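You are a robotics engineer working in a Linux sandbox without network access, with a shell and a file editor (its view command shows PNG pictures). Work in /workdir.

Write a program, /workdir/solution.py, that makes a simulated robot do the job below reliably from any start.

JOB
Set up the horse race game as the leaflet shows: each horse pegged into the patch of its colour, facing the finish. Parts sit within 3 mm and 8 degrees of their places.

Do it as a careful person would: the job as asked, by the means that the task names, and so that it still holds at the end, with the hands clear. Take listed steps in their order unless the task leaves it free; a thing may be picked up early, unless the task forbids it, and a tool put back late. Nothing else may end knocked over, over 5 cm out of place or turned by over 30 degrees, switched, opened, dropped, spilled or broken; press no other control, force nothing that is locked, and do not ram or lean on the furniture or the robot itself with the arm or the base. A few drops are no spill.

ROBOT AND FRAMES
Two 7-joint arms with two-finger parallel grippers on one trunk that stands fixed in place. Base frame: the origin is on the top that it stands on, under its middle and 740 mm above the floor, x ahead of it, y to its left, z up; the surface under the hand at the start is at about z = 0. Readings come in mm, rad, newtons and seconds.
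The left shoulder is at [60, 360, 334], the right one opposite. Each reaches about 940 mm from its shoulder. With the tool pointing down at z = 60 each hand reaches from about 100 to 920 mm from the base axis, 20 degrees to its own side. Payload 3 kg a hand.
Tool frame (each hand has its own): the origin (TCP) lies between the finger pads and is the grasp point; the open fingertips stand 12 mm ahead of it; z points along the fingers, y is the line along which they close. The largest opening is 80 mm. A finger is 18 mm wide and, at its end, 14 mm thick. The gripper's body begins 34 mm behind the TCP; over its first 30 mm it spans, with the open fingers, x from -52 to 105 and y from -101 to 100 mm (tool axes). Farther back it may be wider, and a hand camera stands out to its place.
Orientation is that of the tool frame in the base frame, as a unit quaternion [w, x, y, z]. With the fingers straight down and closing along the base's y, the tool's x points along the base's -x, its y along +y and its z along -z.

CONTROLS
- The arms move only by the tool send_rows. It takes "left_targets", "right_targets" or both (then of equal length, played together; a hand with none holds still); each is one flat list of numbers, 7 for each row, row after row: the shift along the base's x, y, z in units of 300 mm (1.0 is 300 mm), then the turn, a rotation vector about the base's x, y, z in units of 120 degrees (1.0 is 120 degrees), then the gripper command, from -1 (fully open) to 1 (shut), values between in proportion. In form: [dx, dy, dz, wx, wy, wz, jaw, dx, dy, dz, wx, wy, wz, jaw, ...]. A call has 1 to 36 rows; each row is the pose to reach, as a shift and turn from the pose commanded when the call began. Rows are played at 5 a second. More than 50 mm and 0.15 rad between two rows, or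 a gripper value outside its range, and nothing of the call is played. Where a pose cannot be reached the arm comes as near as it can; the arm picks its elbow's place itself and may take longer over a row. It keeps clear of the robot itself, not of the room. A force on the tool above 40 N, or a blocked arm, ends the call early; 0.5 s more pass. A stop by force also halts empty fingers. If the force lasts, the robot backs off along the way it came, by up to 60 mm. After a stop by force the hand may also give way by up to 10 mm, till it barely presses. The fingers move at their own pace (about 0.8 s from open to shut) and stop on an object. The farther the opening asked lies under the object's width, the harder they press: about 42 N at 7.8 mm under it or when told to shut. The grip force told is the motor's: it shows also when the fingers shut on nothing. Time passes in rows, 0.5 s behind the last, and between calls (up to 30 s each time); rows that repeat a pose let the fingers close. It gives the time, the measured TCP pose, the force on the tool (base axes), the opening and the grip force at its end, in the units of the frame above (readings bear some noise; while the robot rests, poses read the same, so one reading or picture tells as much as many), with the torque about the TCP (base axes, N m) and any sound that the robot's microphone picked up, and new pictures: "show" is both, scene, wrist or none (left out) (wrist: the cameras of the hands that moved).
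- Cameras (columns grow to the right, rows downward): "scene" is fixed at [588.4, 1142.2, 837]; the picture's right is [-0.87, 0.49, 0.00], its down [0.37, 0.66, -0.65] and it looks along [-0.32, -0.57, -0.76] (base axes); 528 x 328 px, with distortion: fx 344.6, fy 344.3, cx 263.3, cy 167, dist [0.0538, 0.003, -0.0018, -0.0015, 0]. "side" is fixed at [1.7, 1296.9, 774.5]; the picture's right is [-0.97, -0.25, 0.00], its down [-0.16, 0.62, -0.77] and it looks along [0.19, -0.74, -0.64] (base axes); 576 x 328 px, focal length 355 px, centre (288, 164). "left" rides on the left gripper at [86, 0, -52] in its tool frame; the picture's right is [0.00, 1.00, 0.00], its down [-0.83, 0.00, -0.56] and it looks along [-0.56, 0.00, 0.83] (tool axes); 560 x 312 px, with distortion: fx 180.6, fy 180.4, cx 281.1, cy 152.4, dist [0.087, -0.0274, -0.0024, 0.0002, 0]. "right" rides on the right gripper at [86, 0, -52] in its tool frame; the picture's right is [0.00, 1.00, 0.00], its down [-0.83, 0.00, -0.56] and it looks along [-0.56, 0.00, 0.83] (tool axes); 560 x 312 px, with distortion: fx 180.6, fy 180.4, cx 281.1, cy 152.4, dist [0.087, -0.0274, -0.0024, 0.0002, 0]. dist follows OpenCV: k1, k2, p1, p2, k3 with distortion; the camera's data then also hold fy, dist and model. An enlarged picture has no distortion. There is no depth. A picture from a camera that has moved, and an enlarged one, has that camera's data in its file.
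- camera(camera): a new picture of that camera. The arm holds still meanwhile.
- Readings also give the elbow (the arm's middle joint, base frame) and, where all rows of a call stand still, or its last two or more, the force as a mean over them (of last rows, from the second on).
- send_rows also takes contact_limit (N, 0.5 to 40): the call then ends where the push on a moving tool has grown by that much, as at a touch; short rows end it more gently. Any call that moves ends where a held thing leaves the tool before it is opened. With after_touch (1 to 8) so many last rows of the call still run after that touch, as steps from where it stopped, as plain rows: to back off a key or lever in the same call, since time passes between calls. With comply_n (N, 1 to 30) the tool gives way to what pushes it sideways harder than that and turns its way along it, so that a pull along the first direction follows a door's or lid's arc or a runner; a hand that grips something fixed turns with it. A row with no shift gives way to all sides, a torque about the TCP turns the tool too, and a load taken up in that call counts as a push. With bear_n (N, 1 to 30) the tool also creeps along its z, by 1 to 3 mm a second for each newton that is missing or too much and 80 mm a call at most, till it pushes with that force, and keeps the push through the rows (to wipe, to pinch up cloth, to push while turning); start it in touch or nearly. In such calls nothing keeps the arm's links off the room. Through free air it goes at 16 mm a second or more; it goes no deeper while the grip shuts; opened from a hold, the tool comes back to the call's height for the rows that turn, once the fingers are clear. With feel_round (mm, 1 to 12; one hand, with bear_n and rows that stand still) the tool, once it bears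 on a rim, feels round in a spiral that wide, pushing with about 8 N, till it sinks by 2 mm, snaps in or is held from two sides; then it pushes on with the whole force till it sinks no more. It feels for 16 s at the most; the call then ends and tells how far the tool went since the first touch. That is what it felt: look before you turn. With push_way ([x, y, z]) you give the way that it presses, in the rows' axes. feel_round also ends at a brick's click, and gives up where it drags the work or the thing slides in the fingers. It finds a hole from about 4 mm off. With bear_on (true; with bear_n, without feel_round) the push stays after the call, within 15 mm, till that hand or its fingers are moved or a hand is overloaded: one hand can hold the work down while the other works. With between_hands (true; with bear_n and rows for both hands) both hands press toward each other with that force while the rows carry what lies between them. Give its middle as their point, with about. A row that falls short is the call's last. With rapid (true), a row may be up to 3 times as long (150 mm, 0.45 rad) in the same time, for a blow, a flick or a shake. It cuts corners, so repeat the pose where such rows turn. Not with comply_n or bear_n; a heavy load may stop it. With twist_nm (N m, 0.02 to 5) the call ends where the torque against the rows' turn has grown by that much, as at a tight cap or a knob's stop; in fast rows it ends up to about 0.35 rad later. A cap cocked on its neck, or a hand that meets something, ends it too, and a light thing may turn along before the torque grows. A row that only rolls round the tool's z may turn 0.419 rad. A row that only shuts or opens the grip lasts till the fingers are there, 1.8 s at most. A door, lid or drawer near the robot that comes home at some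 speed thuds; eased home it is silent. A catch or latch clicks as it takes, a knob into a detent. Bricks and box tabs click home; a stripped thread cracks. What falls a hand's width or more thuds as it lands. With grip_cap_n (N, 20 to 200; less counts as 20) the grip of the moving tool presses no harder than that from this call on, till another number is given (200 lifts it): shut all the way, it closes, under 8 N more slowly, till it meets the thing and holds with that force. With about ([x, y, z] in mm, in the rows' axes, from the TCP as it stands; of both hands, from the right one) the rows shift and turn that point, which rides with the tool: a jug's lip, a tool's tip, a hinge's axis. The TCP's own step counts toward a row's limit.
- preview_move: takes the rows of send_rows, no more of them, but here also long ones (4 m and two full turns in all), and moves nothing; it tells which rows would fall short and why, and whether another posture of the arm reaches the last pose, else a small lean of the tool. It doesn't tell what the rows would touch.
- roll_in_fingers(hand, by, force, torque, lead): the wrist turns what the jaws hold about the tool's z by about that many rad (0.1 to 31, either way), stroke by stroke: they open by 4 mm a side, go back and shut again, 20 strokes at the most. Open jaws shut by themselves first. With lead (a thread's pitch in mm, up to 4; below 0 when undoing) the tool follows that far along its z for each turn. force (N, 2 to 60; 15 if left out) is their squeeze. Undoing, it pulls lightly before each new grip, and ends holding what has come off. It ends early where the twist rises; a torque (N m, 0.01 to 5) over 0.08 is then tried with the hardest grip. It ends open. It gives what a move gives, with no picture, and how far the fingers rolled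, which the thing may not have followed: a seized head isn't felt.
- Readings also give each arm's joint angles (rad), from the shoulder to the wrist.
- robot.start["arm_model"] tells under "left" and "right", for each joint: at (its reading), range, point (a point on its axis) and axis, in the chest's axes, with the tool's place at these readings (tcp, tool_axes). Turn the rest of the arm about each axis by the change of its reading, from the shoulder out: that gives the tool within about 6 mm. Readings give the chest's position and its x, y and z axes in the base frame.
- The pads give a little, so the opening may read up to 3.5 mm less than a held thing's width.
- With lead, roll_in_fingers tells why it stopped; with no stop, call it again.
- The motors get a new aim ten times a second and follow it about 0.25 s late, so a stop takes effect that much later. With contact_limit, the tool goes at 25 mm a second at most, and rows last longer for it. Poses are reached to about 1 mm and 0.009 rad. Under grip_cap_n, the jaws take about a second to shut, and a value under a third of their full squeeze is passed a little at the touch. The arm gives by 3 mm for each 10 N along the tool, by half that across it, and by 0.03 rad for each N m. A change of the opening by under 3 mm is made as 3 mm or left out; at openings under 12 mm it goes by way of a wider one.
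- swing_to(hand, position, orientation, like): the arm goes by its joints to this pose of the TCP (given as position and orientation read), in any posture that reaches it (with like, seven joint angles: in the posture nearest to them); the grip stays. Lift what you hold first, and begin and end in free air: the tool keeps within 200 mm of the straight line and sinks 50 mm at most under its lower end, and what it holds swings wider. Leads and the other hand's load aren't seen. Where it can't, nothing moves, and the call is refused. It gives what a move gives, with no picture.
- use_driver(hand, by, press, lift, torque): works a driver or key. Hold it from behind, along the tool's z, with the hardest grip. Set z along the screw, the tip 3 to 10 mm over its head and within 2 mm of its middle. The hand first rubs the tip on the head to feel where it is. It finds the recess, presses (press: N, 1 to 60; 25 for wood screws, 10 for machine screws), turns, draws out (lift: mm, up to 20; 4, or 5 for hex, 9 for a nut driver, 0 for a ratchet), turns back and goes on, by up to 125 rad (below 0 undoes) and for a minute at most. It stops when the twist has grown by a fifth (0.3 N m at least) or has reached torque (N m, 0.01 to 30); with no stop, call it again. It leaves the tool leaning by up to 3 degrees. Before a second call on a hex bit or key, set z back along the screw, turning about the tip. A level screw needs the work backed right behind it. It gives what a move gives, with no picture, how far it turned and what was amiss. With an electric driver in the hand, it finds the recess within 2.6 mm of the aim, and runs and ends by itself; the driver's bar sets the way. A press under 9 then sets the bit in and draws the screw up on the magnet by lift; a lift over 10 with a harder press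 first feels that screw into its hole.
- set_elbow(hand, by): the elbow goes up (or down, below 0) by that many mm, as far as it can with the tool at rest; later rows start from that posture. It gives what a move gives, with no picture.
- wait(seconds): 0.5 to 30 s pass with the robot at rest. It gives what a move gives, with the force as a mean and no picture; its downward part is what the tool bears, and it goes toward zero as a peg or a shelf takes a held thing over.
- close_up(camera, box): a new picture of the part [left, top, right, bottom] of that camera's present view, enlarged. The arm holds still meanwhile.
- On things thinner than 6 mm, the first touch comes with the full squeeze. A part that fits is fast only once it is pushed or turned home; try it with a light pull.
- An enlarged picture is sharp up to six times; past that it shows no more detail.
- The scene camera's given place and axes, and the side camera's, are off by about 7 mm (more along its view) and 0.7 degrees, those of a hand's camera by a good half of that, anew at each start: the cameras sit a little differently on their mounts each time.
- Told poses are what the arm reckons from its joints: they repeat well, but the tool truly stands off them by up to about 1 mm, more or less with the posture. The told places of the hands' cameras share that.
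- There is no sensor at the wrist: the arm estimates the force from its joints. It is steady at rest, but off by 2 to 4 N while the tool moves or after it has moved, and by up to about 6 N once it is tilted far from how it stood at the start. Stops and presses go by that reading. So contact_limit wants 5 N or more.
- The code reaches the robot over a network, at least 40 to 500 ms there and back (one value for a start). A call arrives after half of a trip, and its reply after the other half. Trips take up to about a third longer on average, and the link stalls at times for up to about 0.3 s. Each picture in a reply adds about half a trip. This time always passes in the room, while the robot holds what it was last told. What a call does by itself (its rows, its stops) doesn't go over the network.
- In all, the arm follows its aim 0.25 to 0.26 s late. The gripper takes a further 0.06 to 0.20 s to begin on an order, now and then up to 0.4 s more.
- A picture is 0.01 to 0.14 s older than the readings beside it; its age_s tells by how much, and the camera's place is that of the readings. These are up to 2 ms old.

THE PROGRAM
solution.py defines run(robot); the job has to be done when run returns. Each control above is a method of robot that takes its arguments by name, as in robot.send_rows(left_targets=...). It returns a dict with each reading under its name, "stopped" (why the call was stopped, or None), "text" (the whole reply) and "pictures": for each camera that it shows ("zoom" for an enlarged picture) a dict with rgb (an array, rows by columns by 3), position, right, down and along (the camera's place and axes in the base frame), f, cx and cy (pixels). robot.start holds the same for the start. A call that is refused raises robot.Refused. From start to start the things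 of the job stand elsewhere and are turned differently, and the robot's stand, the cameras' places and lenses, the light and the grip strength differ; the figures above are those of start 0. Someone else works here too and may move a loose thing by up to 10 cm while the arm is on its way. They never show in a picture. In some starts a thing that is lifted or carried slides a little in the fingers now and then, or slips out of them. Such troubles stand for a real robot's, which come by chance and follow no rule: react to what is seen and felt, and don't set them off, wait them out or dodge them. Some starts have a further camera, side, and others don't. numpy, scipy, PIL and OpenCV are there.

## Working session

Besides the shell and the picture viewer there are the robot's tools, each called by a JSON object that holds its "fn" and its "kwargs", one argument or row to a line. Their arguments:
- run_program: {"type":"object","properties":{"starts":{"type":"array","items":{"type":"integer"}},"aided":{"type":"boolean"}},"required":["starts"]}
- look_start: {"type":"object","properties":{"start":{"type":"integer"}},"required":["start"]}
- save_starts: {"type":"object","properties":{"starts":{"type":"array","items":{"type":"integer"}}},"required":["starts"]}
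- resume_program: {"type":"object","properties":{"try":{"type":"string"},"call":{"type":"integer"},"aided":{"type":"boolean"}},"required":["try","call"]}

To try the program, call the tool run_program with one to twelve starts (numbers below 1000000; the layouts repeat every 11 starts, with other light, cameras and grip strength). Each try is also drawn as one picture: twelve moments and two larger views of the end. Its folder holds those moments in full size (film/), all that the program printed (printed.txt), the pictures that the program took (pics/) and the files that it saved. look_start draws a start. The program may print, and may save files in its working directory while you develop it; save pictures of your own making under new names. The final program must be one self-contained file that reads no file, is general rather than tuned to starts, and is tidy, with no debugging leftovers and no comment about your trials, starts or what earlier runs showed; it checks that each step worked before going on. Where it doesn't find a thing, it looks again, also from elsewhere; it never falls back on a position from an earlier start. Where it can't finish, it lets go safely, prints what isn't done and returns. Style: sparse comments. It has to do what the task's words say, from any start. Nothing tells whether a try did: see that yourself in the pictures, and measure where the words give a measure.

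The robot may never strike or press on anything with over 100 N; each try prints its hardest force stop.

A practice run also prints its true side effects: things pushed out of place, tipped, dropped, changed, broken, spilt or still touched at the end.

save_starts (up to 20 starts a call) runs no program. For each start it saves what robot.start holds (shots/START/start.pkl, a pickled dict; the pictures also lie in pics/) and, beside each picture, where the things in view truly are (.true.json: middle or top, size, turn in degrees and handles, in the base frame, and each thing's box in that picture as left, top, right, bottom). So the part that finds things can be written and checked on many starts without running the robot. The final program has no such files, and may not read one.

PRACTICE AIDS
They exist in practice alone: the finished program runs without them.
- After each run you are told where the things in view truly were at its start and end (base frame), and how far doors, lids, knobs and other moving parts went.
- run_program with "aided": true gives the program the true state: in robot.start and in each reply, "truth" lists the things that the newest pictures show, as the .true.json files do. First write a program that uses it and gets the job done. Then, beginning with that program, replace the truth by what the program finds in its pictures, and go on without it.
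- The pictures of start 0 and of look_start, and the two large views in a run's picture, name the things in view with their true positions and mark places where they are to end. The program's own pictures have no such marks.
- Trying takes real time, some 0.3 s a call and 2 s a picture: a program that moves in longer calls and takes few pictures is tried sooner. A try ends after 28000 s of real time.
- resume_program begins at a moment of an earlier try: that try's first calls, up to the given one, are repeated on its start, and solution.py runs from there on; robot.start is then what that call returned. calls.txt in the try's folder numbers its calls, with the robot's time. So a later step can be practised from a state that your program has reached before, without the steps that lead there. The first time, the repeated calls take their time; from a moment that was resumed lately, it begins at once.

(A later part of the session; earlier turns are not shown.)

```bash
cd /workdir && cat src/c_kinematics.py src/e_motion.py
```

```text
# ---------------------------------------------------------------- arm and hand shapes

LINKS = [(0, 0, 0), (0, 0, -90), (0, 316, 90), (82.5, 0, 90), (-82.5, 384, -90), (0, 0, 90), (88, 207, 90)]
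JOINT_SIGNS = {"left": [-1, 1, -1, -1, -1, -1, -1], "right": [1, 1, 1, -1, 1, -1, 1]}
JOINT_ZEROS = np.array([0, 0, 0, 0, 0, np.pi, np.pi])
SWIVELS = np.radians([0, 180] + [s * a for a in (3, 7, 12, 19, 28, 40, 55, 70, 88, 108, 130, 155) for s in (1, -1)])
# Balls round the right arm's links: frame, centre, radius. The left arm is its mirror image.
BALLS = np.array([
    (0, 0, 0, -105, 66), (1, 0, 0, 0, 62), (1, 0, 0, 72, 62), (1, 0, 0, -72, 62),
    (2, 0, 0, -215, 66), (2, 0, 0, -145, 58), (2, 15, 0, -75, 62),
    (3, 0, 0, 55, 60), (3, 0, 0, -55, 60), (4, 0, 0, -290, 62), (4, 0, 0, -215, 58),
    (4, 0, 45, -150, 45), (4, 0, 85, -85, 38), (4, 0, 78, 0, 56), (5, 0, 0, 0, 55),
    (6, 0, 0, -250, 50), (6, 0, 0, -200, 48), (6, 0, 0, -150, 48)], float)
UPPER_ARM, ELBOW, WRIST = 4, 7, 13
PALM = [Box((-20, -102, -110), (21, 102, -40)), Box((-17, -96, -42), (17, 96, -34)),
        Box((-53, -17, -85), (-20, 17, -45)), Box((-14, -13, -28), (14, 13, 1), shift(86, 0, -52) @ turn("y", -34)),
        Box((20, -6, -98), (80, 6, -68)), Box((-36, -50, -152), (36, 92, -110))]
DOWNWARD = turn("y", 180)
CAMERA = frame(unit([-0.8268, 0, -0.5624]), unit([-0.5624, 0, 0.8268]), (86, 0, -52))
TABLE = Box((-1200, -2000, -100), (1200, 2000, 0))
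TRUNK = [Ball((0, 0, z), 51) for z in (10, 40, 70)] + [
    Box((-125, -30, 80), (75, 30, 117)), Box((-22, -22, 0), (22, 22, 900), shift(-10, 0, 115) @ turn("y", -13))]
COLUMNS = [Ball((60, y, z), r) for y in (-360, 360) for z, r in ((0, 78), (40, 75), (80, 70), (125, 64), (170, 60))]
FEET = [Box((-94, y - w, 0), (60, y + w, z)) for y in (-360, 360) for w, z in ((95, 25), (70, 110))]
STAND = TRUNK + COLUMNS + FEET
# The robot keeps this far from its own parts.
KEEP_OFF = [solid.grown(margin) for group, margin in ((TRUNK, 4), (COLUMNS, 15), (FEET, 8)) for solid in group]


def fingers(width):
    w = width / 2
    halves = [((-9, w, -6), (9, w + 15, 12)), ((-10, w + 9, -15), (10, w + 21, -6)),
              ((-11, w + 10, -34), (11, w + 27, -15))]
    return [Box(lo, hi, turn("z", a)) for lo, hi in halves for a in (0, 180)]


PALM_POINTS = np.vstack([b.skin(s) for b, s in zip(PALM, (13, 9, 16, 14, 20, 30))])
PALM_CORNERS = np.vstack([b.skin(36) for b in PALM])


def hand_points(width, fine=True):
    if fine:
        return np.vstack([PALM_POINTS] + [b.skin(6.5) for b in fingers(width)])
    return np.vstack([PALM_CORNERS] + [b.skin(20) for b in fingers(width)])


class Chain:
    """Forward and inverse kinematics of one arm, in the joint angles that the robot tells."""

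    def __init__(self, start, side):
        model = start["arm_model"][side]
        self.shoulder = np.array(start["chest position"]) + model["point"][0]
        self.low, self.high = np.array(model["range"]).T
        self.signs = np.array(JOINT_SIGNS[side])
        self.centres = BALLS[:, 1:4] * [1, -1 if side == "left" else 1, 1]

    def frames(self, q):
        q = np.atleast_2d(q) * self.signs + JOINT_ZEROS
        T, out = shift(*self.shoulder), []
        for (a, d, alpha), t in zip(LINKS, q.T):
            Z = np.tile(shift(z=d), (len(t), 1, 1))
            Z[:, 0, 0], Z[:, 0, 1], Z[:, 1, 0], Z[:, 1, 1] = np.cos(t), -np.sin(t), np.sin(t), np.cos(t)
            ca, sa = np.cos(np.radians(alpha)), np.sin(np.radians(alpha))
            T = T @ np.array([[1, 0, 0, a], [0, ca, -sa, 0], [0, sa, ca, 0], [0, 0, 0, 1]]) @ Z
            out.append(T)
        return np.stack(out, 1)

    def balls(self, frames):
        F = frames[:, BALLS[:, 0].astype(int)]
        return (F[..., :3, :3] @ self.centres[..., None])[..., 0] + F[..., :3, 3]

    def postures(self, T):
        """All sampled postures for tool poses T (n, 4, 4): (n, k, 7), nan where there is none."""
        x7, y7, z7, p = (T[:, None, :3, i] for i in range(4))
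        out = (p - 207 * z7 - self.shoulder) * [1, 1, 0]
        out = unit(out) + [0, 0, -1] * dot(unit(out), z7)[..., None]
        q7 = np.arctan2(-dot(out, y7), dot(out, x7)) + np.tile(SWIVELS, 4)
        bend, flip = (np.repeat(s, len(SWIVELS)) for s in ([1, -1, 1, -1], [1, 1, -1, -1]))
        cos, sin = (lambda a: np.cos(a)[..., None]), (lambda a: np.sin(a)[..., None])
        x6, y6 = x7 * cos(q7) - y7 * sin(q7), -z7
        D = self.shoulder - (p - 207 * z7 - 88 * x6)
        upper, lower, lean = np.hypot(82.5, 316), np.hypot(82.5, 384), np.arctan2(384, -82.5)
        with np.errstate(invalid="ignore"):
            inner = np.arccos((upper ** 2 + lower ** 2 - dot(D, D)) / (2 * upper * lower))
            q4 = inner - lean - np.arctan2(316, -82.5)
            across, along = upper * np.cos(lean - inner) + 82.5, upper * np.sin(lean - inner) - 384
            dx, dy = dot(D, x6), dot(D, y6)
            q6 = np.arctan2(dx, dy) + bend * np.arccos(along / np.hypot(dx, dy))
            z5, x5 = x6 * sin(q6) + y6 * cos(q6), x6 * cos(q6) - y6 * sin(q6)
            x4 = (D - along[..., None] * z5) / across[..., None]
            q5 = np.arctan2(-dot(x5, np.cross(x4, z5)), dot(x5, x4))
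            x3, z3 = x4 * cos(q4) - z5 * sin(q4), x4 * sin(q4) + z5 * cos(q4)
            q2, q1 = flip * np.arccos(z3[..., 2]), np.arctan2(flip * z3[..., 1], flip * z3[..., 0])
            c1, s1 = np.cos(q1), np.sin(q1)
            q3 = np.arctan2(x3[..., 1] * c1 - x3[..., 0] * s1,
                            (x3[..., 0] * c1 + x3[..., 1] * s1) * np.cos(q2) - x3[..., 2] * np.sin(q2))
            q = (np.stack([q1, q2, q3, q4, q5, q6, q7], -1) - JOINT_ZEROS) * self.signs
            q = (q - self.low) % (2 * np.pi) + self.low
            q[~(self.slack(q) > 0.03).all(-1)] = np.nan
        return q

    def slack(self, q):
        return np.minimum(q - self.low, self.high - q)

    def strain(self, q):
        """How awkward postures are; infinite for none."""
        near_end = np.maximum(0, 1 - self.slack(q) / [.4, .3, .4, .2, .4, .3, .35]) ** 2
        stretched = np.maximum(0, 1.05 - q[..., 3]) ** 2 * 12
        cost = 2 * near_end.sum(-1) + stretched + q ** 2 @ [.05, .1, .5, 0, .3, 0, 0]
        return np.where(np.isnan(cost), np.inf, cost)



# ---------------------------------------------------------------- moving an arm

JOINT_PACE = np.array([1, 1, 1, 1, .7, .7, .5])
TRANSIT_GAP = 14
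CLUTTER = Box((-100, -2000, 0), (900, 2000, 40))


class Halt(Exception):
    """A step did not work out."""


class Arm:
    def __init__(self, cell, side):
        self.cell, self.side = cell, side
        self.chain = Chain(cell.robot.start, side)
        self.lens = cell.robot.start["pictures"][side]
        self.cast, self.mount = colour_cast(self.lens["rgb"]), EYE
        self.load = self.hold = self.grasp = None
        self.opening, self.reluctance, self.barred = 80.0, 0, []
        self.read(cell.robot.start)
        self.rest = self.q

    @property
    def other(self):
        return next(arm for arm in self.cell.arms if arm is not self)

    @property
    def is_parked(self):
        return self.travel(self.rest) < .2

    def read(self, reply):
        rotation = Rotation.from_quat(np.roll(reply[self.side + "_orientation"], -1))
        self.T = pose(rotation.as_matrix(), reply[self.side + "_position"])
        self.q = np.array(reply[self.side + "_joint angles"], float)
        self.width = reply[self.side + "_grip_width"]
        if self.load:
            self.load.T = self.T @ self.hold

    def take(self, part, hold):
        self.load, self.hold, self.grasp = part, hold, hold

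    def held(self):
        return Hold(self.hold, self.width + 1, 0)

    def links(self, q=None):
        centres = self.chain.balls(self.chain.frames(self.q if q is None else q))[0]
        return [Ball(centre, radius) for centre, radius in zip(centres, BALLS[:, 4])]

    def hand(self, q=None):
        T = self.T if q is None else self.chain.frames(q)[0, 6]
        return [box.at(T) for box in PALM + fingers(self.width)]

    def body(self):
        return self.links() + self.hand()

    def berth(self, q=None):
        """The arm and the stand as the other arm has to pass them."""
        return KEEP_OFF + [ball.grown(10) for ball in self.links(q)] + self.hand(q)

    def outline(self):
        points = hand_points(self.width, fine=False)
        return np.vstack([points, apply(self.hold, self.load.shape.hull)]) if self.load else points

    def gaps(self, q, points, *groups):
        """For each posture its least gap to the arm itself and to each group of solids."""
        frames = self.chain.frames(q)
        balls, X, radii = self.chain.balls(frames), apply(frames[:, 6], points), BALLS[:, 4]
        own = [np.linalg.norm(X - balls[:, i, None], axis=-1) - radii[i] for i in range(WRIST - 1)]
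        own += [np.linalg.norm(balls[:, WRIST:] - balls[:, i, None], axis=-1) - radii[i] - radii[WRIST:] for i in range(ELBOW)]
        others = [[clearance(solids, X), clearance(solids, balls[:, UPPER_ARM:], 95) - radii[UPPER_ARM:]] for solids in groups]
        return np.column_stack([np.hstack(gaps).min(1) for gaps in [own] + others])

    def room(self, q, points, solids):
        return self.gaps(q, points, solids).min(1)

    def is_free(self, q):
        """Which postures are well up in free air while the other arm rests."""
        return self.room(q, self.outline(), self.cell.solids(self.load) + self.other.berth(self.other.rest) + [CLUTTER]) > TRANSIT_GAP + 6

    def travel(self, q, start=None):
        return np.abs((q - (self.q if start is None else start)) * JOINT_PACE).max(-1)

    def nearest_posture(self, T, like):
        options = self.chain.postures(T[None])[0]
        distance = np.nan_to_num(np.linalg.norm(options - like, axis=1), nan=np.inf)
        return options[distance.argmin()] if distance.min() < 2 else None

    def moved(self, q, up=0, back=0):
        """The posture near q with the tool raised or drawn back, or None."""
        return self.nearest_posture(shift(z=up) @ self.chain.frames(q)[0, 6] @ shift(z=-back), q)

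    def folded(self, first, last):
        return np.array([first, -.45, 0, 2.35, 0, 1.24, last])

    def detours(self, goal):
        ends = [self.q, goal, (self.q + goal) / 2]
        raised = [self.moved(q, rise) for q in ends for rise in (45, 110, 200, 320)]
        facing = [heading(self.chain.frames(q)[0, 6, :3, 3] - self.chain.shoulder) for q in ends[:2]]
        folded = [self.folded(np.radians(a) * self.chain.signs[0], q[6]) for a in facing + [0] for q in ends[:2]]
        eased = [(a + b) / 2 for a, b in zip(ends, (folded[0], folded[3]))]
        return [q for q in raised + folded + eased if q is not None]

    def byways(self, goal):
        """Free postures scattered round both ends of a way and between them."""
        centres = np.repeat([self.q, goal, self.q, goal, (self.q + goal) / 2], 60, 0)
        spread = np.repeat([.12, .12, .35, .35, .5], 60)[:, None] / JOINT_PACE
        q = centres + spread * np.random.default_rng(0).normal(size=centres.shape)
        free = (self.chain.strain(q) < 6) & (self.chain.slack(q).min(1) > .1) & self.is_free(q)
        return [posture for group, keep in zip(np.split(q, 5), np.split(free, 5)) for posture in group[keep][:6]]

    def route(self, goal, between, barred):
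        """Those of the postures between through which the goal is reached in free air, or None."""
        groups, points = (self.cell.solids(self.load), self.other.berth(), [CLUTTER]), self.outline()
        nodes = [self.q, goal] + between
        tight = self.gaps(np.array(nodes[:2]), points, *groups) - 1.5
        if tight[1, :-1].min() < 0:
            return None

        def passable(i, j):
            if any(self.travel(nodes[i], a) + self.travel(nodes[j], b) < .1 for a, b in barred):
                return False
            q = np.linspace(nodes[i], nodes[j], int(self.travel(nodes[j], nodes[i]) / .025) + 3)
            need = np.minimum(*(tight[k] + 40 * self.travel(q, nodes[k])[:, None] for k in (0, 1)))
            return (self.gaps(q, points, *groups) >= np.minimum(need, TRANSIT_GAP)).all()

        queue, reached = [(0, 0, (0,))], set()
        while queue:
            _, cost, path = heapq.heappop(queue)
            last = path[-1]
            if last in reached or (last and not passable(path[-2], last)):
                continue
            if last == 1:
                return [nodes[i] for i in path[1:]]
            reached.add(last)
            for i in set(range(len(nodes))) - reached:
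                further = cost + .6 + self.travel(nodes[i], nodes[last])
                heapq.heappush(queue, (further + self.travel(nodes[i], goal), further, path + (i,)))
        return None

    def legs(self, start, end):
        """Splits a swing so that the tool keeps near the straight line in each leg."""
        track = self.chain.frames(np.linspace(start, end, 9))[:, 6, :3, 3]
        bow = np.linalg.norm(track - np.linspace(track[0], track[-1], 9), axis=1).max()
        if bow < 130 and track[:, 2].min() > min(track[0, 2], track[-1, 2]) - 30:
            return [end]
        return self.legs(start, (start + end) / 2) + self.legs((start + end) / 2, end)

    def trace(self, q):
        """Rows along the track that the tool takes in a swing."""
        track = self.chain.frames(np.linspace(self.q, q, 200))[:, 6]
        steps = np.array([untwist(step) for step in inv(track[:-1]) @ track[1:]])
        length = np.cumsum(np.maximum(np.linalg.norm(steps[:, :3], axis=1) / 36, np.linalg.norm(steps[:, 3:], axis=1) / .11))
        marks = np.linspace(0, length[-1], int(length[-1]) + 2)[1:37]
        return self.rows(track[1:][np.searchsorted(length, marks - 1e-9)])

    def swing(self, q):
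        """Goes to a posture by the joints, or by rows where the robot won't swing; False if it will do neither."""
        T = self.chain.frames(q)[0, 6]
        try:
            reply = self.cell.call("swing_to", hand=self.side, position=T[:3, 3].tolist(), like=q.tolist(),
                                   orientation=np.roll(Rotation.from_matrix(T[:3, :3]).as_quat(), 1).tolist())
        except self.cell.robot.Refused:
            rows = self.trace(q)
            if not self.reaches(rows):
                return False
            reply = self.cell.call("send_rows", **rows)
        self.check(reply)
        return True

    def follow(self, path):
        """Swings through postures till the arm has strayed from them; gives a stretch that was refused, if any."""
        for goal in path:
            start = self.q
            for q in self.legs(start, goal):
                if not self.swing(q):
                    return [(start, goal), (self.q, goal)]
                if self.travel(q) > .2:
                    return []
        return []

    def go(self, goal):
        """Brings the arm to a posture, or one with the same tool pose, through free air; False if there is no way."""
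        barred, T = [], self.chain.frames(goal)[0, 6]
        for _ in range(7):
            between = self.detours(goal)
            path = self.route(goal, between, barred) or self.route(goal, between + self.byways(goal), barred)
            if not path or len(barred) > 6:
                break
            barred += self.follow(path)
            if np.abs(apply(self.T, PALM_CORNERS) - apply(T, PALM_CORNERS)).max() < 8:
                return True
        return False

    def rows(self, poses):
        moves = (poses[:, :3, 3] - self.T[:3, 3]) / 300
        spins = Rotation.from_matrix(poses[:, :3, :3] @ self.T[:3, :3].T).as_rotvec() / np.radians(120)
        return {self.side + "_targets": np.c_[moves, spins, np.full(len(poses), 1 - self.opening / 40)].ravel().tolist()}

    def line(self, goals, step):
        poses = [self.T]
        for goal in goals:
            start, change = poses[-1], untwist(inv(poses[-1]) @ goal)
            count = int(max(np.linalg.norm(change[:3]) / step, np.linalg.norm(change[3:]) / .1)) + 1
            poses += [start @ twist(change * k / count) for k in range(1, count + 1)]
        return self.rows(np.array(poses[1:37]))

    def reaches(self, rows):
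        return "fall short" not in self.cell.robot.preview_move(**rows)["text"]

    def slide(self, *goals, step=25, **options):
        """Moves the tool in straight lines; True if it was stopped on the way."""
        reply = self.cell.call("send_rows", **self.line(goals, step), **options)
        self.check(reply, may_stop=True)
        return bool(reply["stopped"])

    def feel_down(self):
        """Bears down lightly and feels round for a hole."""
        rows = self.rows(np.array([self.T] * 2))
        self.check(self.cell.call("send_rows", **rows, bear_n=10, feel_round=3, push_way=[0, 0, -1]), may_stop=True)

    def rise(self, height):
        self.slide(shift(z=min(height, 12)) @ self.T, shift(z=height) @ self.T)

    def grip(self, opening):
        self.opening = float(opening)
        self.cell.call("send_rows", **{self.side + "_targets": [0] * 6 + [1 - self.opening / 40]})

    def check(self, reply, may_stop=False):
        if self.load and self.width < 3:
            part, self.load = self.load, None
            part.known = False
            raise Halt(f"the {part.name} slipped out")
        if reply["stopped"] and not may_stop:
            raise Halt(f"the {self.side} arm was stopped")

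    def choose_rest(self):
        """Folded, and turned as far outwards as the room allows."""
        outward = np.sign(self.chain.shoulder[1]) * self.chain.signs[0]
        options = np.array([self.folded(outward * a, -.8) for a in np.radians([-20, 0, 20, 45, 70, 90])])
        free = self.room(options, hand_points(80, fine=False), self.cell.bounds()) > 20
        self.rest = options[np.flatnonzero(free).max(initial=0)]

    def park(self):
        return self.is_parked or self.go(self.rest)

    def approach(self, q, up=0, back=0):
        """Goes to above or behind a posture, which is barred from then on if there is no way right up to it."""
        goal = self.moved(q, up, back)
        if goal is None or not self.go(goal) or not self.reaches(self.line(self.chain.frames(q)[:, 6], 25)):
            self.barred.append(q)
            raise Halt(f"the {self.side} arm has no way there")

    def free_postures(self, poses, before, things, robot):
        """For each tool pose the easiest posture that is clear there and at the pose before it, and its cost."""
        options, earlier = self.chain.postures(poses), self.chain.postures(before)
        strain, hand = np.maximum(self.chain.strain(options), self.chain.strain(earlier)), hand_points(30, fine=False)
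        strain[self.travel(options, earlier) > .7] = np.inf
        for barred in self.barred:
            strain[self.travel(options, barred) < .2] = np.inf
            strain[np.linalg.norm((poses - self.chain.frames(barred)[0, 6])[:, :3, 3], axis=1) < 80] += 2.5
        q, cost = options[:, 0].copy(), np.full(len(poses), np.inf)
        for choice in strain.argsort(1).T[[0, 3, 7, 12]]:
            rows = np.flatnonzero(strain[np.arange(len(poses)), choice] < np.minimum(cost, 14))
            if len(rows):
                there, above = options[rows, choice[rows]], earlier[rows, choice[rows]]
                gap = np.min([self.room(there, hand[:0], things), self.room(there, hand, robot), self.room(above, hand, things + robot)], 0)
                trial = strain[rows, choice[rows]] + 2 * crowding(gap * .4, 1.6)
                better = rows[trial < cost[rows]]
                q[better], cost[better] = options[better, choice[better]], trial[trial < cost[rows]]
        return q, cost

    def best_postures(self, poses):
        """For each tool pose the easiest posture and its cost."""
        q = self.chain.postures(poses)
        cost = self.chain.strain(q) + .35 * np.nan_to_num(self.travel(q))
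        return q[np.arange(len(q)), cost.argmin(1)], cost.min(1)

    def look(self, points, zoom=None):
        """A picture of the hand's camera that takes in these points."""
        d = apply(inv(self.T @ CAMERA @ self.mount), points)
        ray = d[:, :2] / np.maximum(d[:, 2:], 1)
        ray *= 1 + .06 * dot(ray, ray).clip(0, 1.5)[:, None]
        uv = ray * self.lens["f"] + [self.lens["cx"], self.lens["cy"]]
        view = View(self.cell.photograph(self.side, uv.min(0) - 4, uv.max(0) + 4, zoom), self.cast, self.mount)
        view.blockers = [box.at(view.tool) for box in PALM[:3] + fingers(self.width)] + self.links()[:WRIST] + self.other.body() + STAND
        return view
```

```bash
cd /workdir && cat src/f_cell.py src/h_planning.py
```

```text
# ---------------------------------------------------------------- the table and what is on it

class Thing:
    def __init__(self, name, shape, colour):
        self.name, self.shape, self.colour = name, shape, colour
        self.T, self.known, self.not_at = None, False, []
        self.colours = np.where(shape.colours == "own", colour, shape.colours)
        self.shades = sorted(set(self.colours) - {""})
        self.palette = np.where(self.colours == "", -1, np.searchsorted(self.shades, self.colours))

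    @property
    def centre(self):
        return apply(self.T, self.shape.centre)

    def solids(self):
        return [] if self.T is None else [box.at(self.T) for box in self.shape.boxes]


class Cell:
    def __init__(self, robot):
        self.robot = robot
        self.arms = [Arm(self, side) for side in ("left", "right")]
        self.board, self.leaflet = Thing("board", BOARD, "wood"), Thing("leaflet", LEAFLET, "wood")
        self.blocks = [Thing("block", shape, "wood") for shape in BLOCKS]
        self.parts = ([Thing(f"{colour} horse", HORSE, colour) for colour in PATCHES]
                      + [Thing("fence", FENCE, "white") for _ in range(4)] + [Thing("cup", CUP, "gold")]
                      + [Thing("post", POST, "red") for _ in range(2)] + [Thing("beam", BEAM, "red")])
        self.surveyed = False

    def call(self, control, **arguments):
        reply = getattr(self.robot, control)(**arguments)
        if "left_position" in reply:
            for arm in self.arms:
                arm.read(reply)
        return reply

    def bounds(self):
        """Room that the arms keep out of: the walls, the next game, and where nothing has been looked at yet."""
        wall = self.board.T[1, 3] + 1020 if self.board.known else max(510, self.robot.start["left_position"][1] + 140)
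        out = [Box((715, -2000, 0), (900, 2000, 1200)), Box((-500, wall, 0), (900, 2000, 1200))]
        if self.board.T is None:
            return out + [Box((-100, -2000, 0), (800, 2000, 280))]
        x, y = self.board.T[:2, 3]
        out += [Box((440, -2000, 0), (900, y - 620, 285)), Box((160, -2000, 0), (900, y - 620, 130)),
                Box((160, -2000, 0), (900, y - 470, 35))]
        if self.leaflet.T is None:
            out.append(Box((x + 140, y - 300, 0), (900, y + 300, 275)))
        return out if self.surveyed else out + [Box((-100, -2000, 0), (900, 2000, 115))]

    def floors(self):
        return [solid for thing in [self.board] + self.blocks for solid in thing.solids()]

    def fixtures(self):
        return self.bounds() + self.leaflet.solids()

    def part_solids(self, but=None):
        return [solid for part in self.parts if part is not but for solid in part.solids()]

    def solids(self, but=None):
        return [TABLE] + self.floors() + self.fixtures() + self.part_solids(but)

    def obstructions(self, part):
        return self.floors() + self.leaflet.solids()[:1] + self.part_solids(part)

    def holder(self, part):
        return next((arm for arm in self.arms if arm.load is part), None)

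    def sits_in(self, part, name, slot):
        return part.name == name and part.known and not self.holder(part) and part.shape.offset(part.T, self.board.T @ slot) < 3

    def is_seated(self, part):
        return any(self.sits_in(part, *step) for step in SLOTS)

    def is_filled(self, name, slot):
        return any(self.sits_in(part, name, slot) for part in self.parts)

    def unfilled(self):
        return [(name, slot) for name, slot in SLOTS if not self.is_filled(name, slot)]

    def stands_on(self, part, floor):
        return part.T is not None and not self.holder(part) and floor.solids()[0].distance(part.centre * [1, 1, 0]) < 2

    def move_floor(self, floor, T):
        """Sets the pose of the board or a block, and takes along what stands on it."""
        if floor.T is not None:
            T = max(T @ floor.shape.symmetries, key=lambda option: option[:3, 0] @ floor.T[:3, 0])
            for part in self.parts:
                if self.stands_on(part, floor):
                    part.T = T @ inv(floor.T) @ part.T
        floor.T, floor.known = T, True

    def photograph(self, camera, lo, hi, zoom=None):
        """The part lo to hi of a camera's view, in one enlargement or, at a given zoom, pieced together from several."""
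        full = np.array(self.robot.start["pictures"][camera]["rgb"].shape[1::-1], float)
        lo, hi = np.clip(lo, 0, full - 20), np.clip(hi, 20, full)
        size = full / max(zoom or 1, min(6, (full / (hi - lo)).min()))
        counts = np.ceil((hi - lo - size - 1) / (size - 8)).clip(0).astype(int) + 1
        starts = [np.linspace(a, b - s, n) if n > 1 else [np.clip((a + b - s) / 2, 0, f - s)]
                  for a, b, s, n, f in zip(lo, hi, size, counts, full)]
        tiles = [self.call("close_up", camera=camera, box=[*corner.tolist(), *(corner + size).tolist()])["pictures"]["zoom"]
                 for corner in lattice(*starts)]
        if len(tiles) == 1:
            return tiles[0]
        f = tiles[0]["f"]
        corners = np.array([(np.array([[0, 0], full - 1]) - [t["cx"], t["cy"]]) * f / t["f"] for t in tiles])
        grid = corners.reshape(*counts, 2, 2)
        origin = np.array([grid[0, :, 0, 0].max(), grid[:, 0, 0, 1].max()])
        extent = np.array([grid[-1, :, 1, 0].min(), grid[:, -1, 1, 1].min()]) - origin
        canvas = np.zeros((int(extent[1]), int(extent[0]), 4), np.float32)
        for tile, corner in zip(tiles, corners[:, 0] - origin):
            layer = np.dstack([tile["rgb"], np.ones(tile["rgb"].shape[:2])]).astype(np.float32)
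            layer = cv2.warpAffine(layer, np.c_[np.eye(2) * f / tile["f"], corner], canvas.shape[1::-1])
            shared, filled = (layer[..., 3] > .999) & (canvas[..., 3] > .999), layer[..., 3] > .999
            if shared.sum() > 200:
                layer[..., :3] *= np.median((canvas[shared, :3] + 1) / (layer[shared, :3] + 1), 0)
            canvas[filled] = layer[filled]
        canvas = canvas[..., :3].clip(0, 255).astype(np.uint8)
        return dict(tiles[0], rgb=canvas, cx=-origin[0], cy=-origin[1])


# ---------------------------------------------------------------- choosing grips

# A hold is the part's pose in the tool frame; a station is where and how an arm takes or leaves the part.
Hold = namedtuple("Hold", "T width cost")
Station = namedtuple("Station", "cost arm hold T q opening")
Meeting = namedtuple("Meeting", "giver giving taker taking hold T")
RISE, BACK_OFF, HANDOVER_COST = 60, 55, 5

# Closing axis, middle of the gripped spot, width there and a cost.
GRIP_SPOTS = {
    HORSE: [(s * axis, *rest) for s in (1, -1) for axis, *rest in (
        (Y_AXIS, (0, 0, 22), 10, 0), (Y_AXIS, (-10, 0, 23), 10, .5), (Y_AXIS, (10, 0, 24), 10, .4), (Y_AXIS, (17, 0, 31), 10, 1.5),
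        (X_AXIS, (0, 0, -1), 50, .5), (Z_AXIS, (-3, 0, 15), 30.5, 1.5))],
    FENCE: [(Y_AXIS, (x, 0, z), width, cost + (z - 19) / 20) for z in (19, 25)
            for x, width, cost in ((0, 10, .1), (-24, 8, 0), (24, 8, 0), (-48, 10, 1.5), (48, 10, 1.5))]
    + [(Z_AXIS, (0, 0, 15), 30, .5), (Z_AXIS, (-30, 0, 18.5), 20, .3), (Z_AXIS, (30, 0, 18.5), 20, .3)],
    CUP: [(Y_AXIS, (0, 0, 32), 25.6, 0), (Y_AXIS, (0, 0, 2), 22, .5)],
    POST: [(Y_AXIS, (0, 0, z), 14, cost) for z, cost in ((18, .5), (32, .2), (46, 0), (57, 0), (67, .3))],
    BEAM: [(axis, (x, 0, 14), width, abs(x) / 100) for axis, width in ((Y_AXIS, 16), (Z_AXIS, 26)) for x in (-75, -55, -30, 0, 30, 55, 75)]}
# Roll and yaw by which the hand may be askew to the part, from square on to bold.
SKEWS = [[(0, 0)], list(lattice((0, -4, 4, -8, 8), (0,))), list(lattice((0, -8, 8, -16, 16), (0, -15, 15, -30, 30)))]


@functools.cache
def holds_of(shape):
    holds = []
    for axis, centre, width, cost in GRIP_SPOTS[shape]:
        tools = np.array([frame(axis, np.roll(np.abs(axis), 1), centre) @ turn("y", a) @ shift(z=-depth)
                          for a, depth in lattice(np.arange(0, 360, 15), (0, 4.5, 8.5) + (13,) * bool(axis[2]))])
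        X = apply(inv(tools), shape.skin[::3])
        free = np.minimum(clearance(PALM, X, 5) - 3.5, clearance(fingers(width + 1), X, 1)).min(1) > 0
        holds += [Hold(inv(T), width, cost + (np.linalg.norm(T[:3, 3] - centre) / 8) ** 2) for T in tools[free]]
    return holds


def is_watchable(shape, hold):
    """Whether the hand's camera has an end of the held part in view."""
    d = apply(inv(CAMERA) @ hold, np.array([(x, 0, shape.hi[2]) for x in (shape.lo[0], shape.hi[0])]))
    return shape is not BEAM or (np.abs(d[:, 1]) < .72 * d[:, 2]).any()


def crowding(gap, least):
    return np.where(gap < least, np.inf, 2 * (1 - np.minimum(gap, 9) / 9) ** 2)


def hand_cost(cell, part, tools, opening):
    """A cost for each tool pose that grows as the hand nears anything but the part."""
    X = apply(tools, hand_points(opening))
    others = [apply(other.T, other.shape.hull) for other in cell.parts if other is not part and other.T is not None]
    others = np.vstack(others + [np.zeros((0, 3))])
    others = others[np.linalg.norm(others - tools[:, :3, 3].mean(0), axis=1) < 240]
    return (crowding(clearance([TABLE] + cell.floors(), X, 9).min(1), 1.2) / 2 + crowding(clearance(cell.fixtures(), X, 9).min(1), 1.5)
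            + crowding(clearance(PALM + fingers(opening), apply(inv(tools), others), 9).min(1, initial=9), 1.5))


def askew(tools, pivots, roll, yaw):
    turns = Rotation.from_rotvec(np.radians(yaw) * Z_AXIS) * Rotation.from_rotvec(np.radians(roll) * unit(np.cross(tools[:, :3, 1], Z_AXIS)))
    out = tools.copy()
    out[:, :3, :3], out[:, :3, 3] = turns.as_matrix() @ tools[:, :3, :3], pivots + turns.apply(tools[:, :3, 3] - pivots)
    return out


def approaches(cell, part, T, holds, skews, placing):
    """The free tool poses from above for the part at T: rows of cost, hold number, pose and opening."""
    square = T @ part.shape.symmetries[:, None] @ inv(np.array([hold.T for hold in holds]))
    turns, which = np.nonzero((square[..., 2, 2] < -.45) & (np.abs(square[..., 2, 1]) < .2))
    square, found = square[turns, which], []
    widths = np.array([hold.width for hold in holds])[which]
    for roll, yaw in skews if len(square) else ():
        tools = askew(square, (T if placing else square)[..., :3, 3], roll, yaw)
        cost = abs(roll) / (3 if placing else 5) + abs(yaw) / 8 + 3 * (1 + tools[:, 2, 2]) + placing * 10 * (tools[:, 2, 2] + .68).clip(0)
        wanted = apply(tools, hand_points(10, fine=False))[..., 2].min(1) > 1
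        for width, (spare, price) in itertools.product(set(widths), ((7, 0),) if placing else ((14, 0), (7, .8))):
            rows, opening = np.flatnonzero(wanted & (widths == width)), min(80, width + spare + .6 * abs(yaw) + .3 * abs(roll) * (not placing))
            if len(rows) and (roll or yaw) and not placing:
                rows = rows[clearance(PALM + fingers(opening), apply(inv(tools[rows]) @ T, part.shape.skin[::5]), 3).min(1) > 2]
            for i, near in zip(rows, hand_cost(cell, part, tools[rows], opening)) if len(rows) else ():
                wanted[i] = near > .8
                if near < np.inf:
                    found.append((cost[i] + near + price, which[i], tools[i], opening))
    return found


def stations(cell, part, T, holds, arms, boldness, placing):
    """For each arm and hold the best way to take or leave the part at T, the cheapest first."""
    pegged = placing or clearance(cell.floors(), apply(T, part.shape.hull)).min() < -5
    found, best = approaches(cell, part, T, holds, SKEWS[min(boldness, 2 - pegged) * (not part.shape.is_round)], placing), {}
    for arm in arms if found else ():
        tools = np.array([row[2] for row in found])
        q, strain = arm.free_postures(tools, shift(z=RISE) @ tools, cell.solids(part), arm.other.berth(arm.other.rest))
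        totals = strain + arm.reluctance + [row[0] for row in found]
        for i in np.argsort(totals)[:np.isfinite(totals).sum()]:
            _, number, tool, opening = found[i]
            best.setdefault((arm, number), Station(totals[i], arm, holds[number], tool, q[i], opening))
    return sorted(best.values(), key=lambda station: station.cost + station.hold.cost)


def sharing_costs(shape, first, seconds):
    """How well each second hold goes with the first: costs, and the second's tool pose in the first's frame."""
    tools = first.T @ shape.symmetries[::1 + shape.is_round, None] @ inv(np.array([hold.T for hold in seconds]))
    mine, gap = PALM + fingers(first.width + 10), np.zeros(tools.shape[:2])
    apart = np.linalg.norm(tools[..., :3, 3] - 150 * tools[..., :3, 2] + 150 * Z_AXIS, axis=-1) > 150
    for width in {hold.width for hold in seconds}:
        rows = np.array([hold.width == width for hold in seconds]) & apart
        gap[rows] = clearance(mine, apply(tools[rows], hand_points(width + 14, fine=False)), 15).min(1, initial=15)
    cost = 1.5 * crowding(gap * .6, 2.5) + .6 * np.abs(tools[..., 2, 2] + .2)
    return cost.min(0), tools[cost.argmin(0), np.arange(len(seconds))]


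def meeting(cell, part, giver, first, second, relative):
    """Postures in which the giver, with the first hold, can pass the part on, or None."""
    taker = giver.other
    sweeps = [relative @ shift(z=-back) for back in (0, 15, 35)] + [shift(z=back) @ relative for back in (15, 35)]
    if clearance(PALM + fingers(first.width + 10), apply(np.array(sweeps), hand_points(second.width + 14))).min() < 3.5:
        return None
    wrists = np.array([-200 * Z_AXIS, apply(relative, -200 * Z_AXIS)])
    across = unit(wrists[1] - wrists[0]) * np.sign(taker.chain.shoulder[1])
    middle = relative[:3, 3] / 2
    up = wrists.mean(0) - middle + [1, .1, 0]
    local = inv(frame(across, unit(up - (up @ across) * across), middle))
    board = cell.board.T[1, 3]
    places = lattice((300, 390, 480), np.linspace(0, .8 * board, 2 + int(abs(board) / 150)), (190, 260, 340), (-35, 0, 35), (0, 35, 70))
    tools = np.array([shift(x, y, z) @ turn("z", yaw) @ turn("y", -pitch) @ local for x, y, z, yaw, pitch in places])
    solids = cell.solids(part)
    giving, cost = giver.free_postures(tools, tools @ shift(z=-BACK_OFF), solids, KEEP_OFF)
    taking, strain = taker.free_postures(tools @ relative, tools @ relative @ shift(z=-BACK_OFF), solids, KEEP_OFF)
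    cost = .5 * (cost + strain) + (places[:, 2] - 190) / 200 + np.abs(places[:, 1] - board) / 500
    laden = np.vstack([hand_points(first.width + 10, fine=False), apply(first.T, part.shape.hull)])
    for i in np.argsort(cost)[:min(40, np.isfinite(cost).sum())]:
        sides = (giver, giving[i], laden, taking[i]), (taker, taking[i], hand_points(second.width + 14, fine=False), giving[i])
        if all(arm.room(q, points, solids + KEEP_OFF + arm.other.links(opposite)[:WRIST + 2])[0] > 22 for arm, q, points, opposite in sides):
            return Meeting(giver, giving[i], taker, taking[i], second, relative)
    return None


def relays(cell, part, starts, ends):
    """Ways from a start to an end by one or two hand-overs: their costs, ends and hand-overs, the cheapest first."""
    shape, holds, ways = part.shape, holds_of(part.shape), []
    for start in starts[:30]:
        others = [end for end in ends if end.arm is not start.arm][:60]
        for end, cost, relative in zip(others, *sharing_costs(shape, start.hold, [end.hold for end in others])) if others else ():
            ways.append((HANDOVER_COST + cost + end.hold.cost, start, end, [(start.arm, start.hold, end.hold, relative)]))
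    if min((way[0] + way[1].cost + way[2].cost for way in ways), default=np.inf) > 3.2 * HANDOVER_COST:
        prices = np.array([hold.cost for hold in holds])
        for arm in cell.arms:
            firsts, lasts = ([(s, *sharing_costs(shape, s.hold, holds)) for s in [s for s in side if s.arm is arm][:10]] for side in (starts, ends))
            for (start, there, outward), (end, back, inward) in itertools.product(firsts, lasts):
                i = np.argmin(there + back + prices)
                steps = [(arm, start.hold, holds[i], outward[i]), (arm.other, holds[i], end.hold, inv(inward[i]))]
                ways.append((2 * HANDOVER_COST + there[i] + back[i] + prices[i] + end.hold.cost, start, end, steps))
    ways = [(cost + start.cost + start.hold.cost + end.cost, start, end, steps) for cost, start, end, steps in ways]
    return sorted((way for way in ways if way[0] < np.inf), key=lambda way: way[0])


def plan(cell, part, goal):
    """The cheapest way to bring the part to its goal: its cost and the stations and meetings on it, none if there is no way."""
    holds, holder, best = holds_of(part.shape), cell.holder(part), (np.inf, [])
    for boldness, enough in enumerate((7, 30, 0)):
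        if holder:
            starts = [Station(0, holder, holder.held(), None, None, None)]
            ends = stations(cell, part, goal, [starts[0].hold], [holder], boldness, True)
        else:
            starts, ends = stations(cell, part, part.T, holds, cell.arms, boldness, False), []
        if not ends or ends[0].cost > 2 * HANDOVER_COST:
            ends += stations(cell, part, goal, [hold for hold in holds if is_watchable(part.shape, hold.T)], cell.arms, boldness, True)
        direct = [(start.cost + start.hold.cost + end.cost, [start, end]) for start in starts for end in ends
                  if start.arm is end.arm and start.hold is end.hold]
        best = min(direct + [best], key=lambda way: way[0])
        for cost, start, end, steps in relays(cell, part, starts, ends)[:12] if boldness and best[0] > 2 * HANDOVER_COST else ():
            meetings = [meeting(cell, part, *step) for step in steps] if cost < best[0] else [None]
            if all(meetings):
                best = cost, [start, *meetings, end]
        if best[0] < enough:
            break
    return best
```

```bash
cd /workdir && cat src/i_survey.py src/g_finding.py
```

```text
# ---------------------------------------------------------------- looking round

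Outlook = namedtuple("Outlook", "arm q cost shown")
SURE, BORNE_OUT, OUTLOOK_HEIGHT = .6, .42, 325


def outlooks(cell, spots, earlier):
    """Postures high over the table, each with the spots that it shows well and from a side not yet taken."""
    lo, hi = spots.min(0), spots.max(0)
    more = max(0, 200 - (hi[1] - lo[1]) / 2)
    poses = np.array([shift(x, y, OUTLOOK_HEIGHT) @ turn("z", bearing) @ DOWNWARD @ turn("y", tilt) for x, y, bearing, tilt in
                      lattice((200, 330, 460), span(lo[1] - more, hi[1] + more, 130), np.arange(0, 360, 45), (0, -14))])
    taken, found = [unit(view.eye - spots) * view.shows(spots)[:, None] for view in earlier], []
    for arm in cell.arms:
        q, cost = arm.best_postures(poses)
        easy = np.flatnonzero(cost < 4)
        for i in easy[arm.is_free(q[easy])] if len(easy) else ():
            camera = poses[i] @ CAMERA
            d, ray = apply(inv(camera), spots), camera[:3, 3] - spots
            shown = (np.abs(d[:, 0]) < .98 * d[:, 2]) & (d[:, 1] > -.66 * d[:, 2]) & (d[:, 1] < .12 * d[:, 2]) & (dot(ray, ray) < 580 ** 2)
            for side in taken:
                shown &= dot(side, unit(ray)) < .9
            shown[shown] = ~hidden(STAND + cell.leaflet.solids()[:1], spots[shown], camera[:3, 3])
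            found.append(Outlook(arm, q[i], cost[i] + arm.reluctance, shown))
    return found


def tour(cell, spots, earlier=(), most=7):
    """Pictures from above that together show the spots."""
    options, wanted, views = outlooks(cell, spots, earlier), np.ones(len(spots), bool), []
    while options and len(views) < most:
        options.sort(key=lambda option: (option.shown & wanted).sum() / (8 + option.cost - option.arm.other.is_parked))
        arm, q, _, shown = options.pop()
        new = spots[shown & wanted]
        if len(new) <= len(spots) / 150:
            break
        if arm.other.park() and arm.go(q):
            views.append(arm.look(np.vstack(new[:, None] + lattice((-45, 45), (-45, 45), (-15, 40))), 3))
            wanted &= ~(shown & views[-1].shows(spots))
    return views


def spots_round(cell, centre, reach):
    """Places on the table, within reach of a centre along x and y, where a part may be."""
    lo, hi = np.maximum(centre[:2] - reach, [20, -2000]), np.minimum(centre[:2] + reach, [630, 2000])
    spots = lattice(span(lo[0], hi[0], 25), span(lo[1], hi[1], 25), (15,))
    return spots[(clearance(STAND, spots) > 20) & (clearance(cell.leaflet.solids(), spots) > 13)]


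def table_spots(cell):
    return spots_round(cell, cell.board.centre + [0, 20, 0], np.array([400, 490]))


def glimpse_board(cell):
    """The likeliest pose of the board by the fixed cameras."""
    best = Find(0, None)
    for camera in sorted({"scene", "side"} & set(cell.robot.start["pictures"])):
        if best.score < SURE + .15:
            picture = cell.photograph(camera, np.zeros(2), np.full(2, 1000.))
            view = View(picture, colour_cast(picture["rgb"]), blockers=STAND + [solid for arm in cell.arms for solid in arm.body()])
            best = max([best] + search(cell.board, [Plan(view, (0, -900), (750, 900), 4)], spots=4), key=lambda find: find.score)
    return best


def find_board(cell):
    """Finds the board with a hand's camera, first near where it is thought to be."""
    views = []
    for reach, most in ((170, 1), (260, 3), (600, 5)):
        centre = cell.board.centre
        views += tour(cell, spots_round(cell, centre, reach), views, most)
        plans = [Plan(view, (0, centre[1] - reach - 200), (750, centre[1] + reach + 200), 4) for view in views]
        finds = search(cell.board, plans, blockers=cell.part_solids(), spots=4)
        if finds and finds[0].score > SURE:
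            cell.move_floor(cell.board, finds[0].T)
            return views
    raise Halt("the board was not found")


def tool_pose_to_see(target, distance, elevation, bearing):
    """The tool pose that has the target a little above the middle of the picture."""
    return (shift(*target) @ turn("z", bearing) @ turn("y", elevation) @ shift(-distance)
            @ turn("y", -52) @ DOWNWARD @ shift(*-CAMERA[:3, 3]))


def align_camera(arm, count, give):
    """Learns how the hand's camera sits from pictures of the board, taken from several sides."""
    cell, views, taken = arm.cell, [], []
    near = np.clip(apply(inv(cell.board.T), arm.chain.shoulder)[0], -70, 70)
    distances, elevations, bearings = lattice((230, 290, 380), (38, 50, 65, 80), np.arange(0, 360, 20)).T
    arm.other.park()
    for along, across in ((1, 0), (.2, 0), (1, 30), (.6, -30))[:count]:
        target = apply(cell.board.T, np.array([near * along, across, 0]))
        q, cost = arm.best_postures(np.array([tool_pose_to_see(target, *way) for way in zip(distances, elevations, bearings)]))
        cost += 2 * (distances > 300) + 1.5 * (elevations < 45) + sum(3 * np.cos(np.radians(bearings - old)).clip(0) ** 2 for old in taken)
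        for i in np.argsort(cost)[:25]:
            if cost[i] < 10 and arm.is_free(q[i])[0] and arm.go(q[i]):
                taken.append(bearings[i])
                views.append(arm.look(target + lattice((-1, 1), (-1, 1), (0,)) * distances[i] / 4))
                break
    result = calibrate(views, cell.board.T, give)
    if result:
        arm.mount, cell.board.T = result
    return bool(result)


def is_doubtful(thing, plans, blockers):
    """Whether the pictures show the place of a thing well, but not the thing."""
    if max(plan.worth(thing.centre, thing.shape.size / 3) for plan in plans) < .6:
        return False
    find = judge(thing, thing.T, plans, blockers)
    return find.score < SURE - .1 or thing.shape.offset(find.T, thing.T) > 6


def check_seat(cell, part, seat, views):
    """Whether the pictures show the part down in this seat or standing on its rims; if so, its pose is noted."""
    shape, reach, blockers = part.shape, PEG_REACH[part.shape], cell.obstructions(part)
    shares = [view.shows(apply(seat, shape.skin[::20]), blockers).mean() for view in views]
    views = [view for view, share in zip(views, shares) if share > max(.15, .7 * max(shares))]
    leans = [shift(z=PEG / 2) @ turn("y", np.degrees(np.arcsin(side * PEG / (2 * reach)))) for side in (1, -1) if reach]
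    fits = [refine(shape, seat @ guess, views, (2, 2, 1, .5, .5, 1), seat, blockers=blockers) for guess in [EYE, shift(z=PEG)] + leans]
    T, support = max(fits, key=lambda fit: fit[1])
    if fits[0][1] > max(BORNE_OUT, support - .06) and shape.offset(fits[0][0], seat) < 4:
        part.T = seat
    elif support > BORNE_OUT + .1:
        part.T = T
    else:
        return False
    return True


def find_fixtures(cell, views):
    x, y = cell.board.centre[:2]
    if cell.leaflet.T is None:
        finds = search(cell.leaflet, [Plan(view, (x + 140, y - 400), (720, y + 400), 4) for view in views], spots=3)
        cell.leaflet.T = finds[0].T if finds and finds[0].score > .45 else None
    sheet = cell.leaflet.solids()[:1]
    blockers = sheet + cell.part_solids()
    plans = [Plan(view, (-60, y - 520), (720, y + 600), 4, sheet, [cell.board]) for view in views]
    for block in cell.blocks:
        if not block.known or is_doubtful(block, plans, blockers):
            finds = search(block, plans, blockers=blockers, spots=3)
            if finds and finds[0].score > .45:
                cell.move_floor(block, finds[0].T)


def take_stock(cell, views):
    """Checks what is known against the pictures, and searches them for whatever is missing."""
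    find_fixtures(cell, views)
    y, floors, sheet = cell.board.centre[1], cell.floors(), cell.leaflet.solids()[:1]
    known, finds = [cell.board], {}
    plans = [Plan(view, (-60, y - 560), (720, y + 620), 2, sheet, known) for view in views]
    for part in cell.parts:
        if part.known and not cell.holder(part) and not cell.is_seated(part):
            part.known = not is_doubtful(part, plans, floors + sheet)
    for name, slot in cell.unfilled() if cell.surveyed else ():
        lost = [part for part in cell.parts if part.name == name and not part.known]
        if lost and not any(part.known and part.shape.offset(part.T, cell.board.T @ slot) < 15 for part in cell.parts):
            lost[0].known = check_seat(cell, lost[0], cell.board.T @ slot, views)
    known += [part for part in cell.parts if part.known]
    for part in [part for part in cell.parts[::-1] if not part.known]:
        if part.name not in finds:
            spots = {FENCE: 20, POST: 8}.get(part.shape, 10 if part.colour == "black" else 4)
            finds[part.name] = search(part, plans, floors, floors + sheet, spots)
        taken = [solid for other in known[1:] for solid in other.solids()]
        for score, T in finds[part.name]:
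            refuted = any(np.linalg.norm(apply(T, part.shape.centre) - spot) < 15 for spot in part.not_at)
            if score > SURE + .2 * refuted and (clearance(taken, apply(T, part.shape.hull)) < 0).mean() < .1:
                part.T, part.known = T, True
                known.append(part)
                break


def hunt(cell, part, views=()):
    """Looks for a part, first round its last place, then all over the table and from other sides."""
    regions = [] if part.T is None else [spots_round(cell, part.centre, 125)]
    last, part.T, part.known = part.T, None, False
    for spots in regions + [table_spots(cell)] * 2:
        views = [*tour(cell, spots, views), *views]
        take_stock(cell, views)
        if part.known:
            return
        if last is not None:
            part.not_at.append(apply(last, part.shape.centre))
    raise Halt(f"the {part.name} was not found")


def get_ready(cell):
    """Finds the board, learns the hands' cameras and surveys the table."""
    glimpse = glimpse_board(cell)
    for arm in cell.arms:
        if arm.T[2, 3] < OUTLOOK_HEIGHT:
            arm.rise(OUTLOOK_HEIGHT + 10 - arm.T[2, 3])
    for arm in cell.arms:
        arm.choose_rest()
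        arm.park()
    if glimpse.score < SURE:
        glimpse = max(glimpse, glimpse_board(cell), key=lambda find: find.score)
    if glimpse.T is None:
        raise Halt("the board was not found")
    cell.board.T = glimpse.T
    for _ in range(3):
        find_board(cell)
        for arm in cell.arms:
            arm.choose_rest()
        near, far = sorted(cell.arms, key=lambda arm: abs(arm.chain.shoulder[1] - cell.board.centre[1]))
        if align_camera(near, 4, 30):
            break
    else:
        raise Halt("the board could not be measured")
    far.reluctance = 0 if align_camera(far, 3, .5) else 4
    views = []
    for _ in range(2):
        if cell.leaflet.T is None or not all(thing.known for thing in cell.blocks + cell.parts):
            views += tour(cell, table_spots(cell), views)
            take_stock(cell, views)
    cell.surveyed = True


Find = namedtuple("Find", "score T")


def resting_poses(shape, floors):
    """The ways in which a shape may rest on floors at these heights, with its middle over the origin."""
    poses = []
    for tilt, period in shape.stances.items():
        T = turn("x", tilt) @ shift(*-shape.centre)
        T = shift(z=-apply(T, shape.skin)[:, 2].min()) @ T
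        heights = floors + [floor - PEG for floor in floors if floor and not tilt and shape is not BEAM]
        count = max(1, round(period / min(15, 4.5 + 600 / shape.size)))
        poses += [shift(z=z) @ turn("z", period * (k / count - .5)) @ T for z in heights for k in range(count)]
    return poses


def telling(plans, shape, centre, count):
    """The plans that tell most about a place, with their weights."""
    ranked = sorted(((plan.worth(centre, shape.size / 3), plan) for plan in plans), key=lambda pair: -pair[0])
    used = [pair for pair in ranked[:count] if pair[0] > .3 * ranked[0][0]]
    return [(worth / sum(worth for worth, _ in used), plan) for worth, plan in used]


def is_borne(shape, T, floors):
    """Whether a thing at T rests on the table or on one of the floors, without being sunk into one."""
    X = apply(T, shape.hull)
    gap = clearance(floors, X)
    return gap[shape.hull[:, 2] > -.5].min() > -3.5 and (X[:, 2].min() < 3 or gap[X[:, 2] < X[:, 2].min() + 1].min() < 1.5)


def match(thing, plans, eye, spot, floors):
    """Poses at which the thing's colours fit round a spot seen from eye, the best first."""
    shape, step, centre = thing.shape, plans[0].step, np.append(spot, PLAN_LEVEL)
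    used, reach, found = telling(plans, shape, centre, 2), int(max(20, .2 * shape.size) / step), []
    heights = {round(box.centre[2] + box.extent[2]) for box in floors if box.distance(centre) < .6 * shape.size}
    for T in resting_poses(shape, [0] + sorted(heights)[-1:]) if used else ():
        rise = (apply(T, shape.centre)[2] - PLAN_LEVEL) / (eye[2] - PLAN_LEVEL)
        T = shift(*spot + (eye[:2] - spot) * rise) @ T
        scores = sum(weight * np.tensordot([.5, 1.2], plan.scores(thing, T, reach), 1) for weight, plan in used)
        best = np.array(np.unravel_index(scores.argmax(), scores.shape))
        found.append((scores.max(), shift(*(best - reach) * step) @ T))
    found.sort(key=lambda pair: -pair[0])
    return [pair for pair in found[:40] if not floors or is_borne(shape, pair[1], floors)]


def judge(thing, T, plans, blockers):
    """Fits the thing to the pictures from T on, and tells how well its edges and colours are borne out."""
    shape, edges, colours = thing.shape, 0, 0
    used = telling(plans, shape, apply(T, shape.centre), 3)
    spreads = [spread for spread in (6, 4, 2.5, 1.5, .8) if spread <= 1.5 * plans[0].step]
    T, _ = refine(shape, T, [plan.view for _, plan in used], on_level(shape, T), None, spreads, blockers, 250)
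    for weight, plan in used:
        own, support = refine(shape, T, [plan.view], (1, 1, .5, .5, .5, 1), None, (.7, .4), blockers, 300)
        edges += weight * support
        colours += weight * plan.scores(thing, own, 1)[0].max()
    return Find(edges + .5 * colours, own if len(used) == 1 else T)


def search(thing, plans, floors=(), blockers=(), spots=5):
    """Where the thing may be, the likeliest place first."""
    shape, tried, rough = thing.shape, [], []
    for plan in plans:
        plan.maps.pop(thing.colour, None)
    peaks = sorted(((*peak, plan.view.eye) for plan in plans for peak in plan.peaks(thing)), key=lambda peak: -peak[0])
    for strength, spot, eye in peaks:
        if len(tried) < spots and strength > .25 * peaks[0][0] and all(np.linalg.norm(spot - other) > max(16, .16 * shape.size) for other in tried):
            tried.append(spot)
            rough += match(thing, plans, eye, spot, floors)[:10]
    rough.sort(key=lambda pair: -pair[0])
    corners, starts = shape.corners(), []
    for score, T in rough:
        gaps = [np.abs(apply(T, corners) - apply(other, corners)).max() for other in starts]
        if score > .45 * rough[0][0] and min(gaps, default=99) > 8 and sum(np.linalg.norm(apply(T - other, shape.centre)) < 30 for other in starts) < 4:
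            starts.append(T)
    return sorted((judge(thing, T, plans, blockers) for T in starts[:4 + spots]), key=lambda find: -find.score)
```

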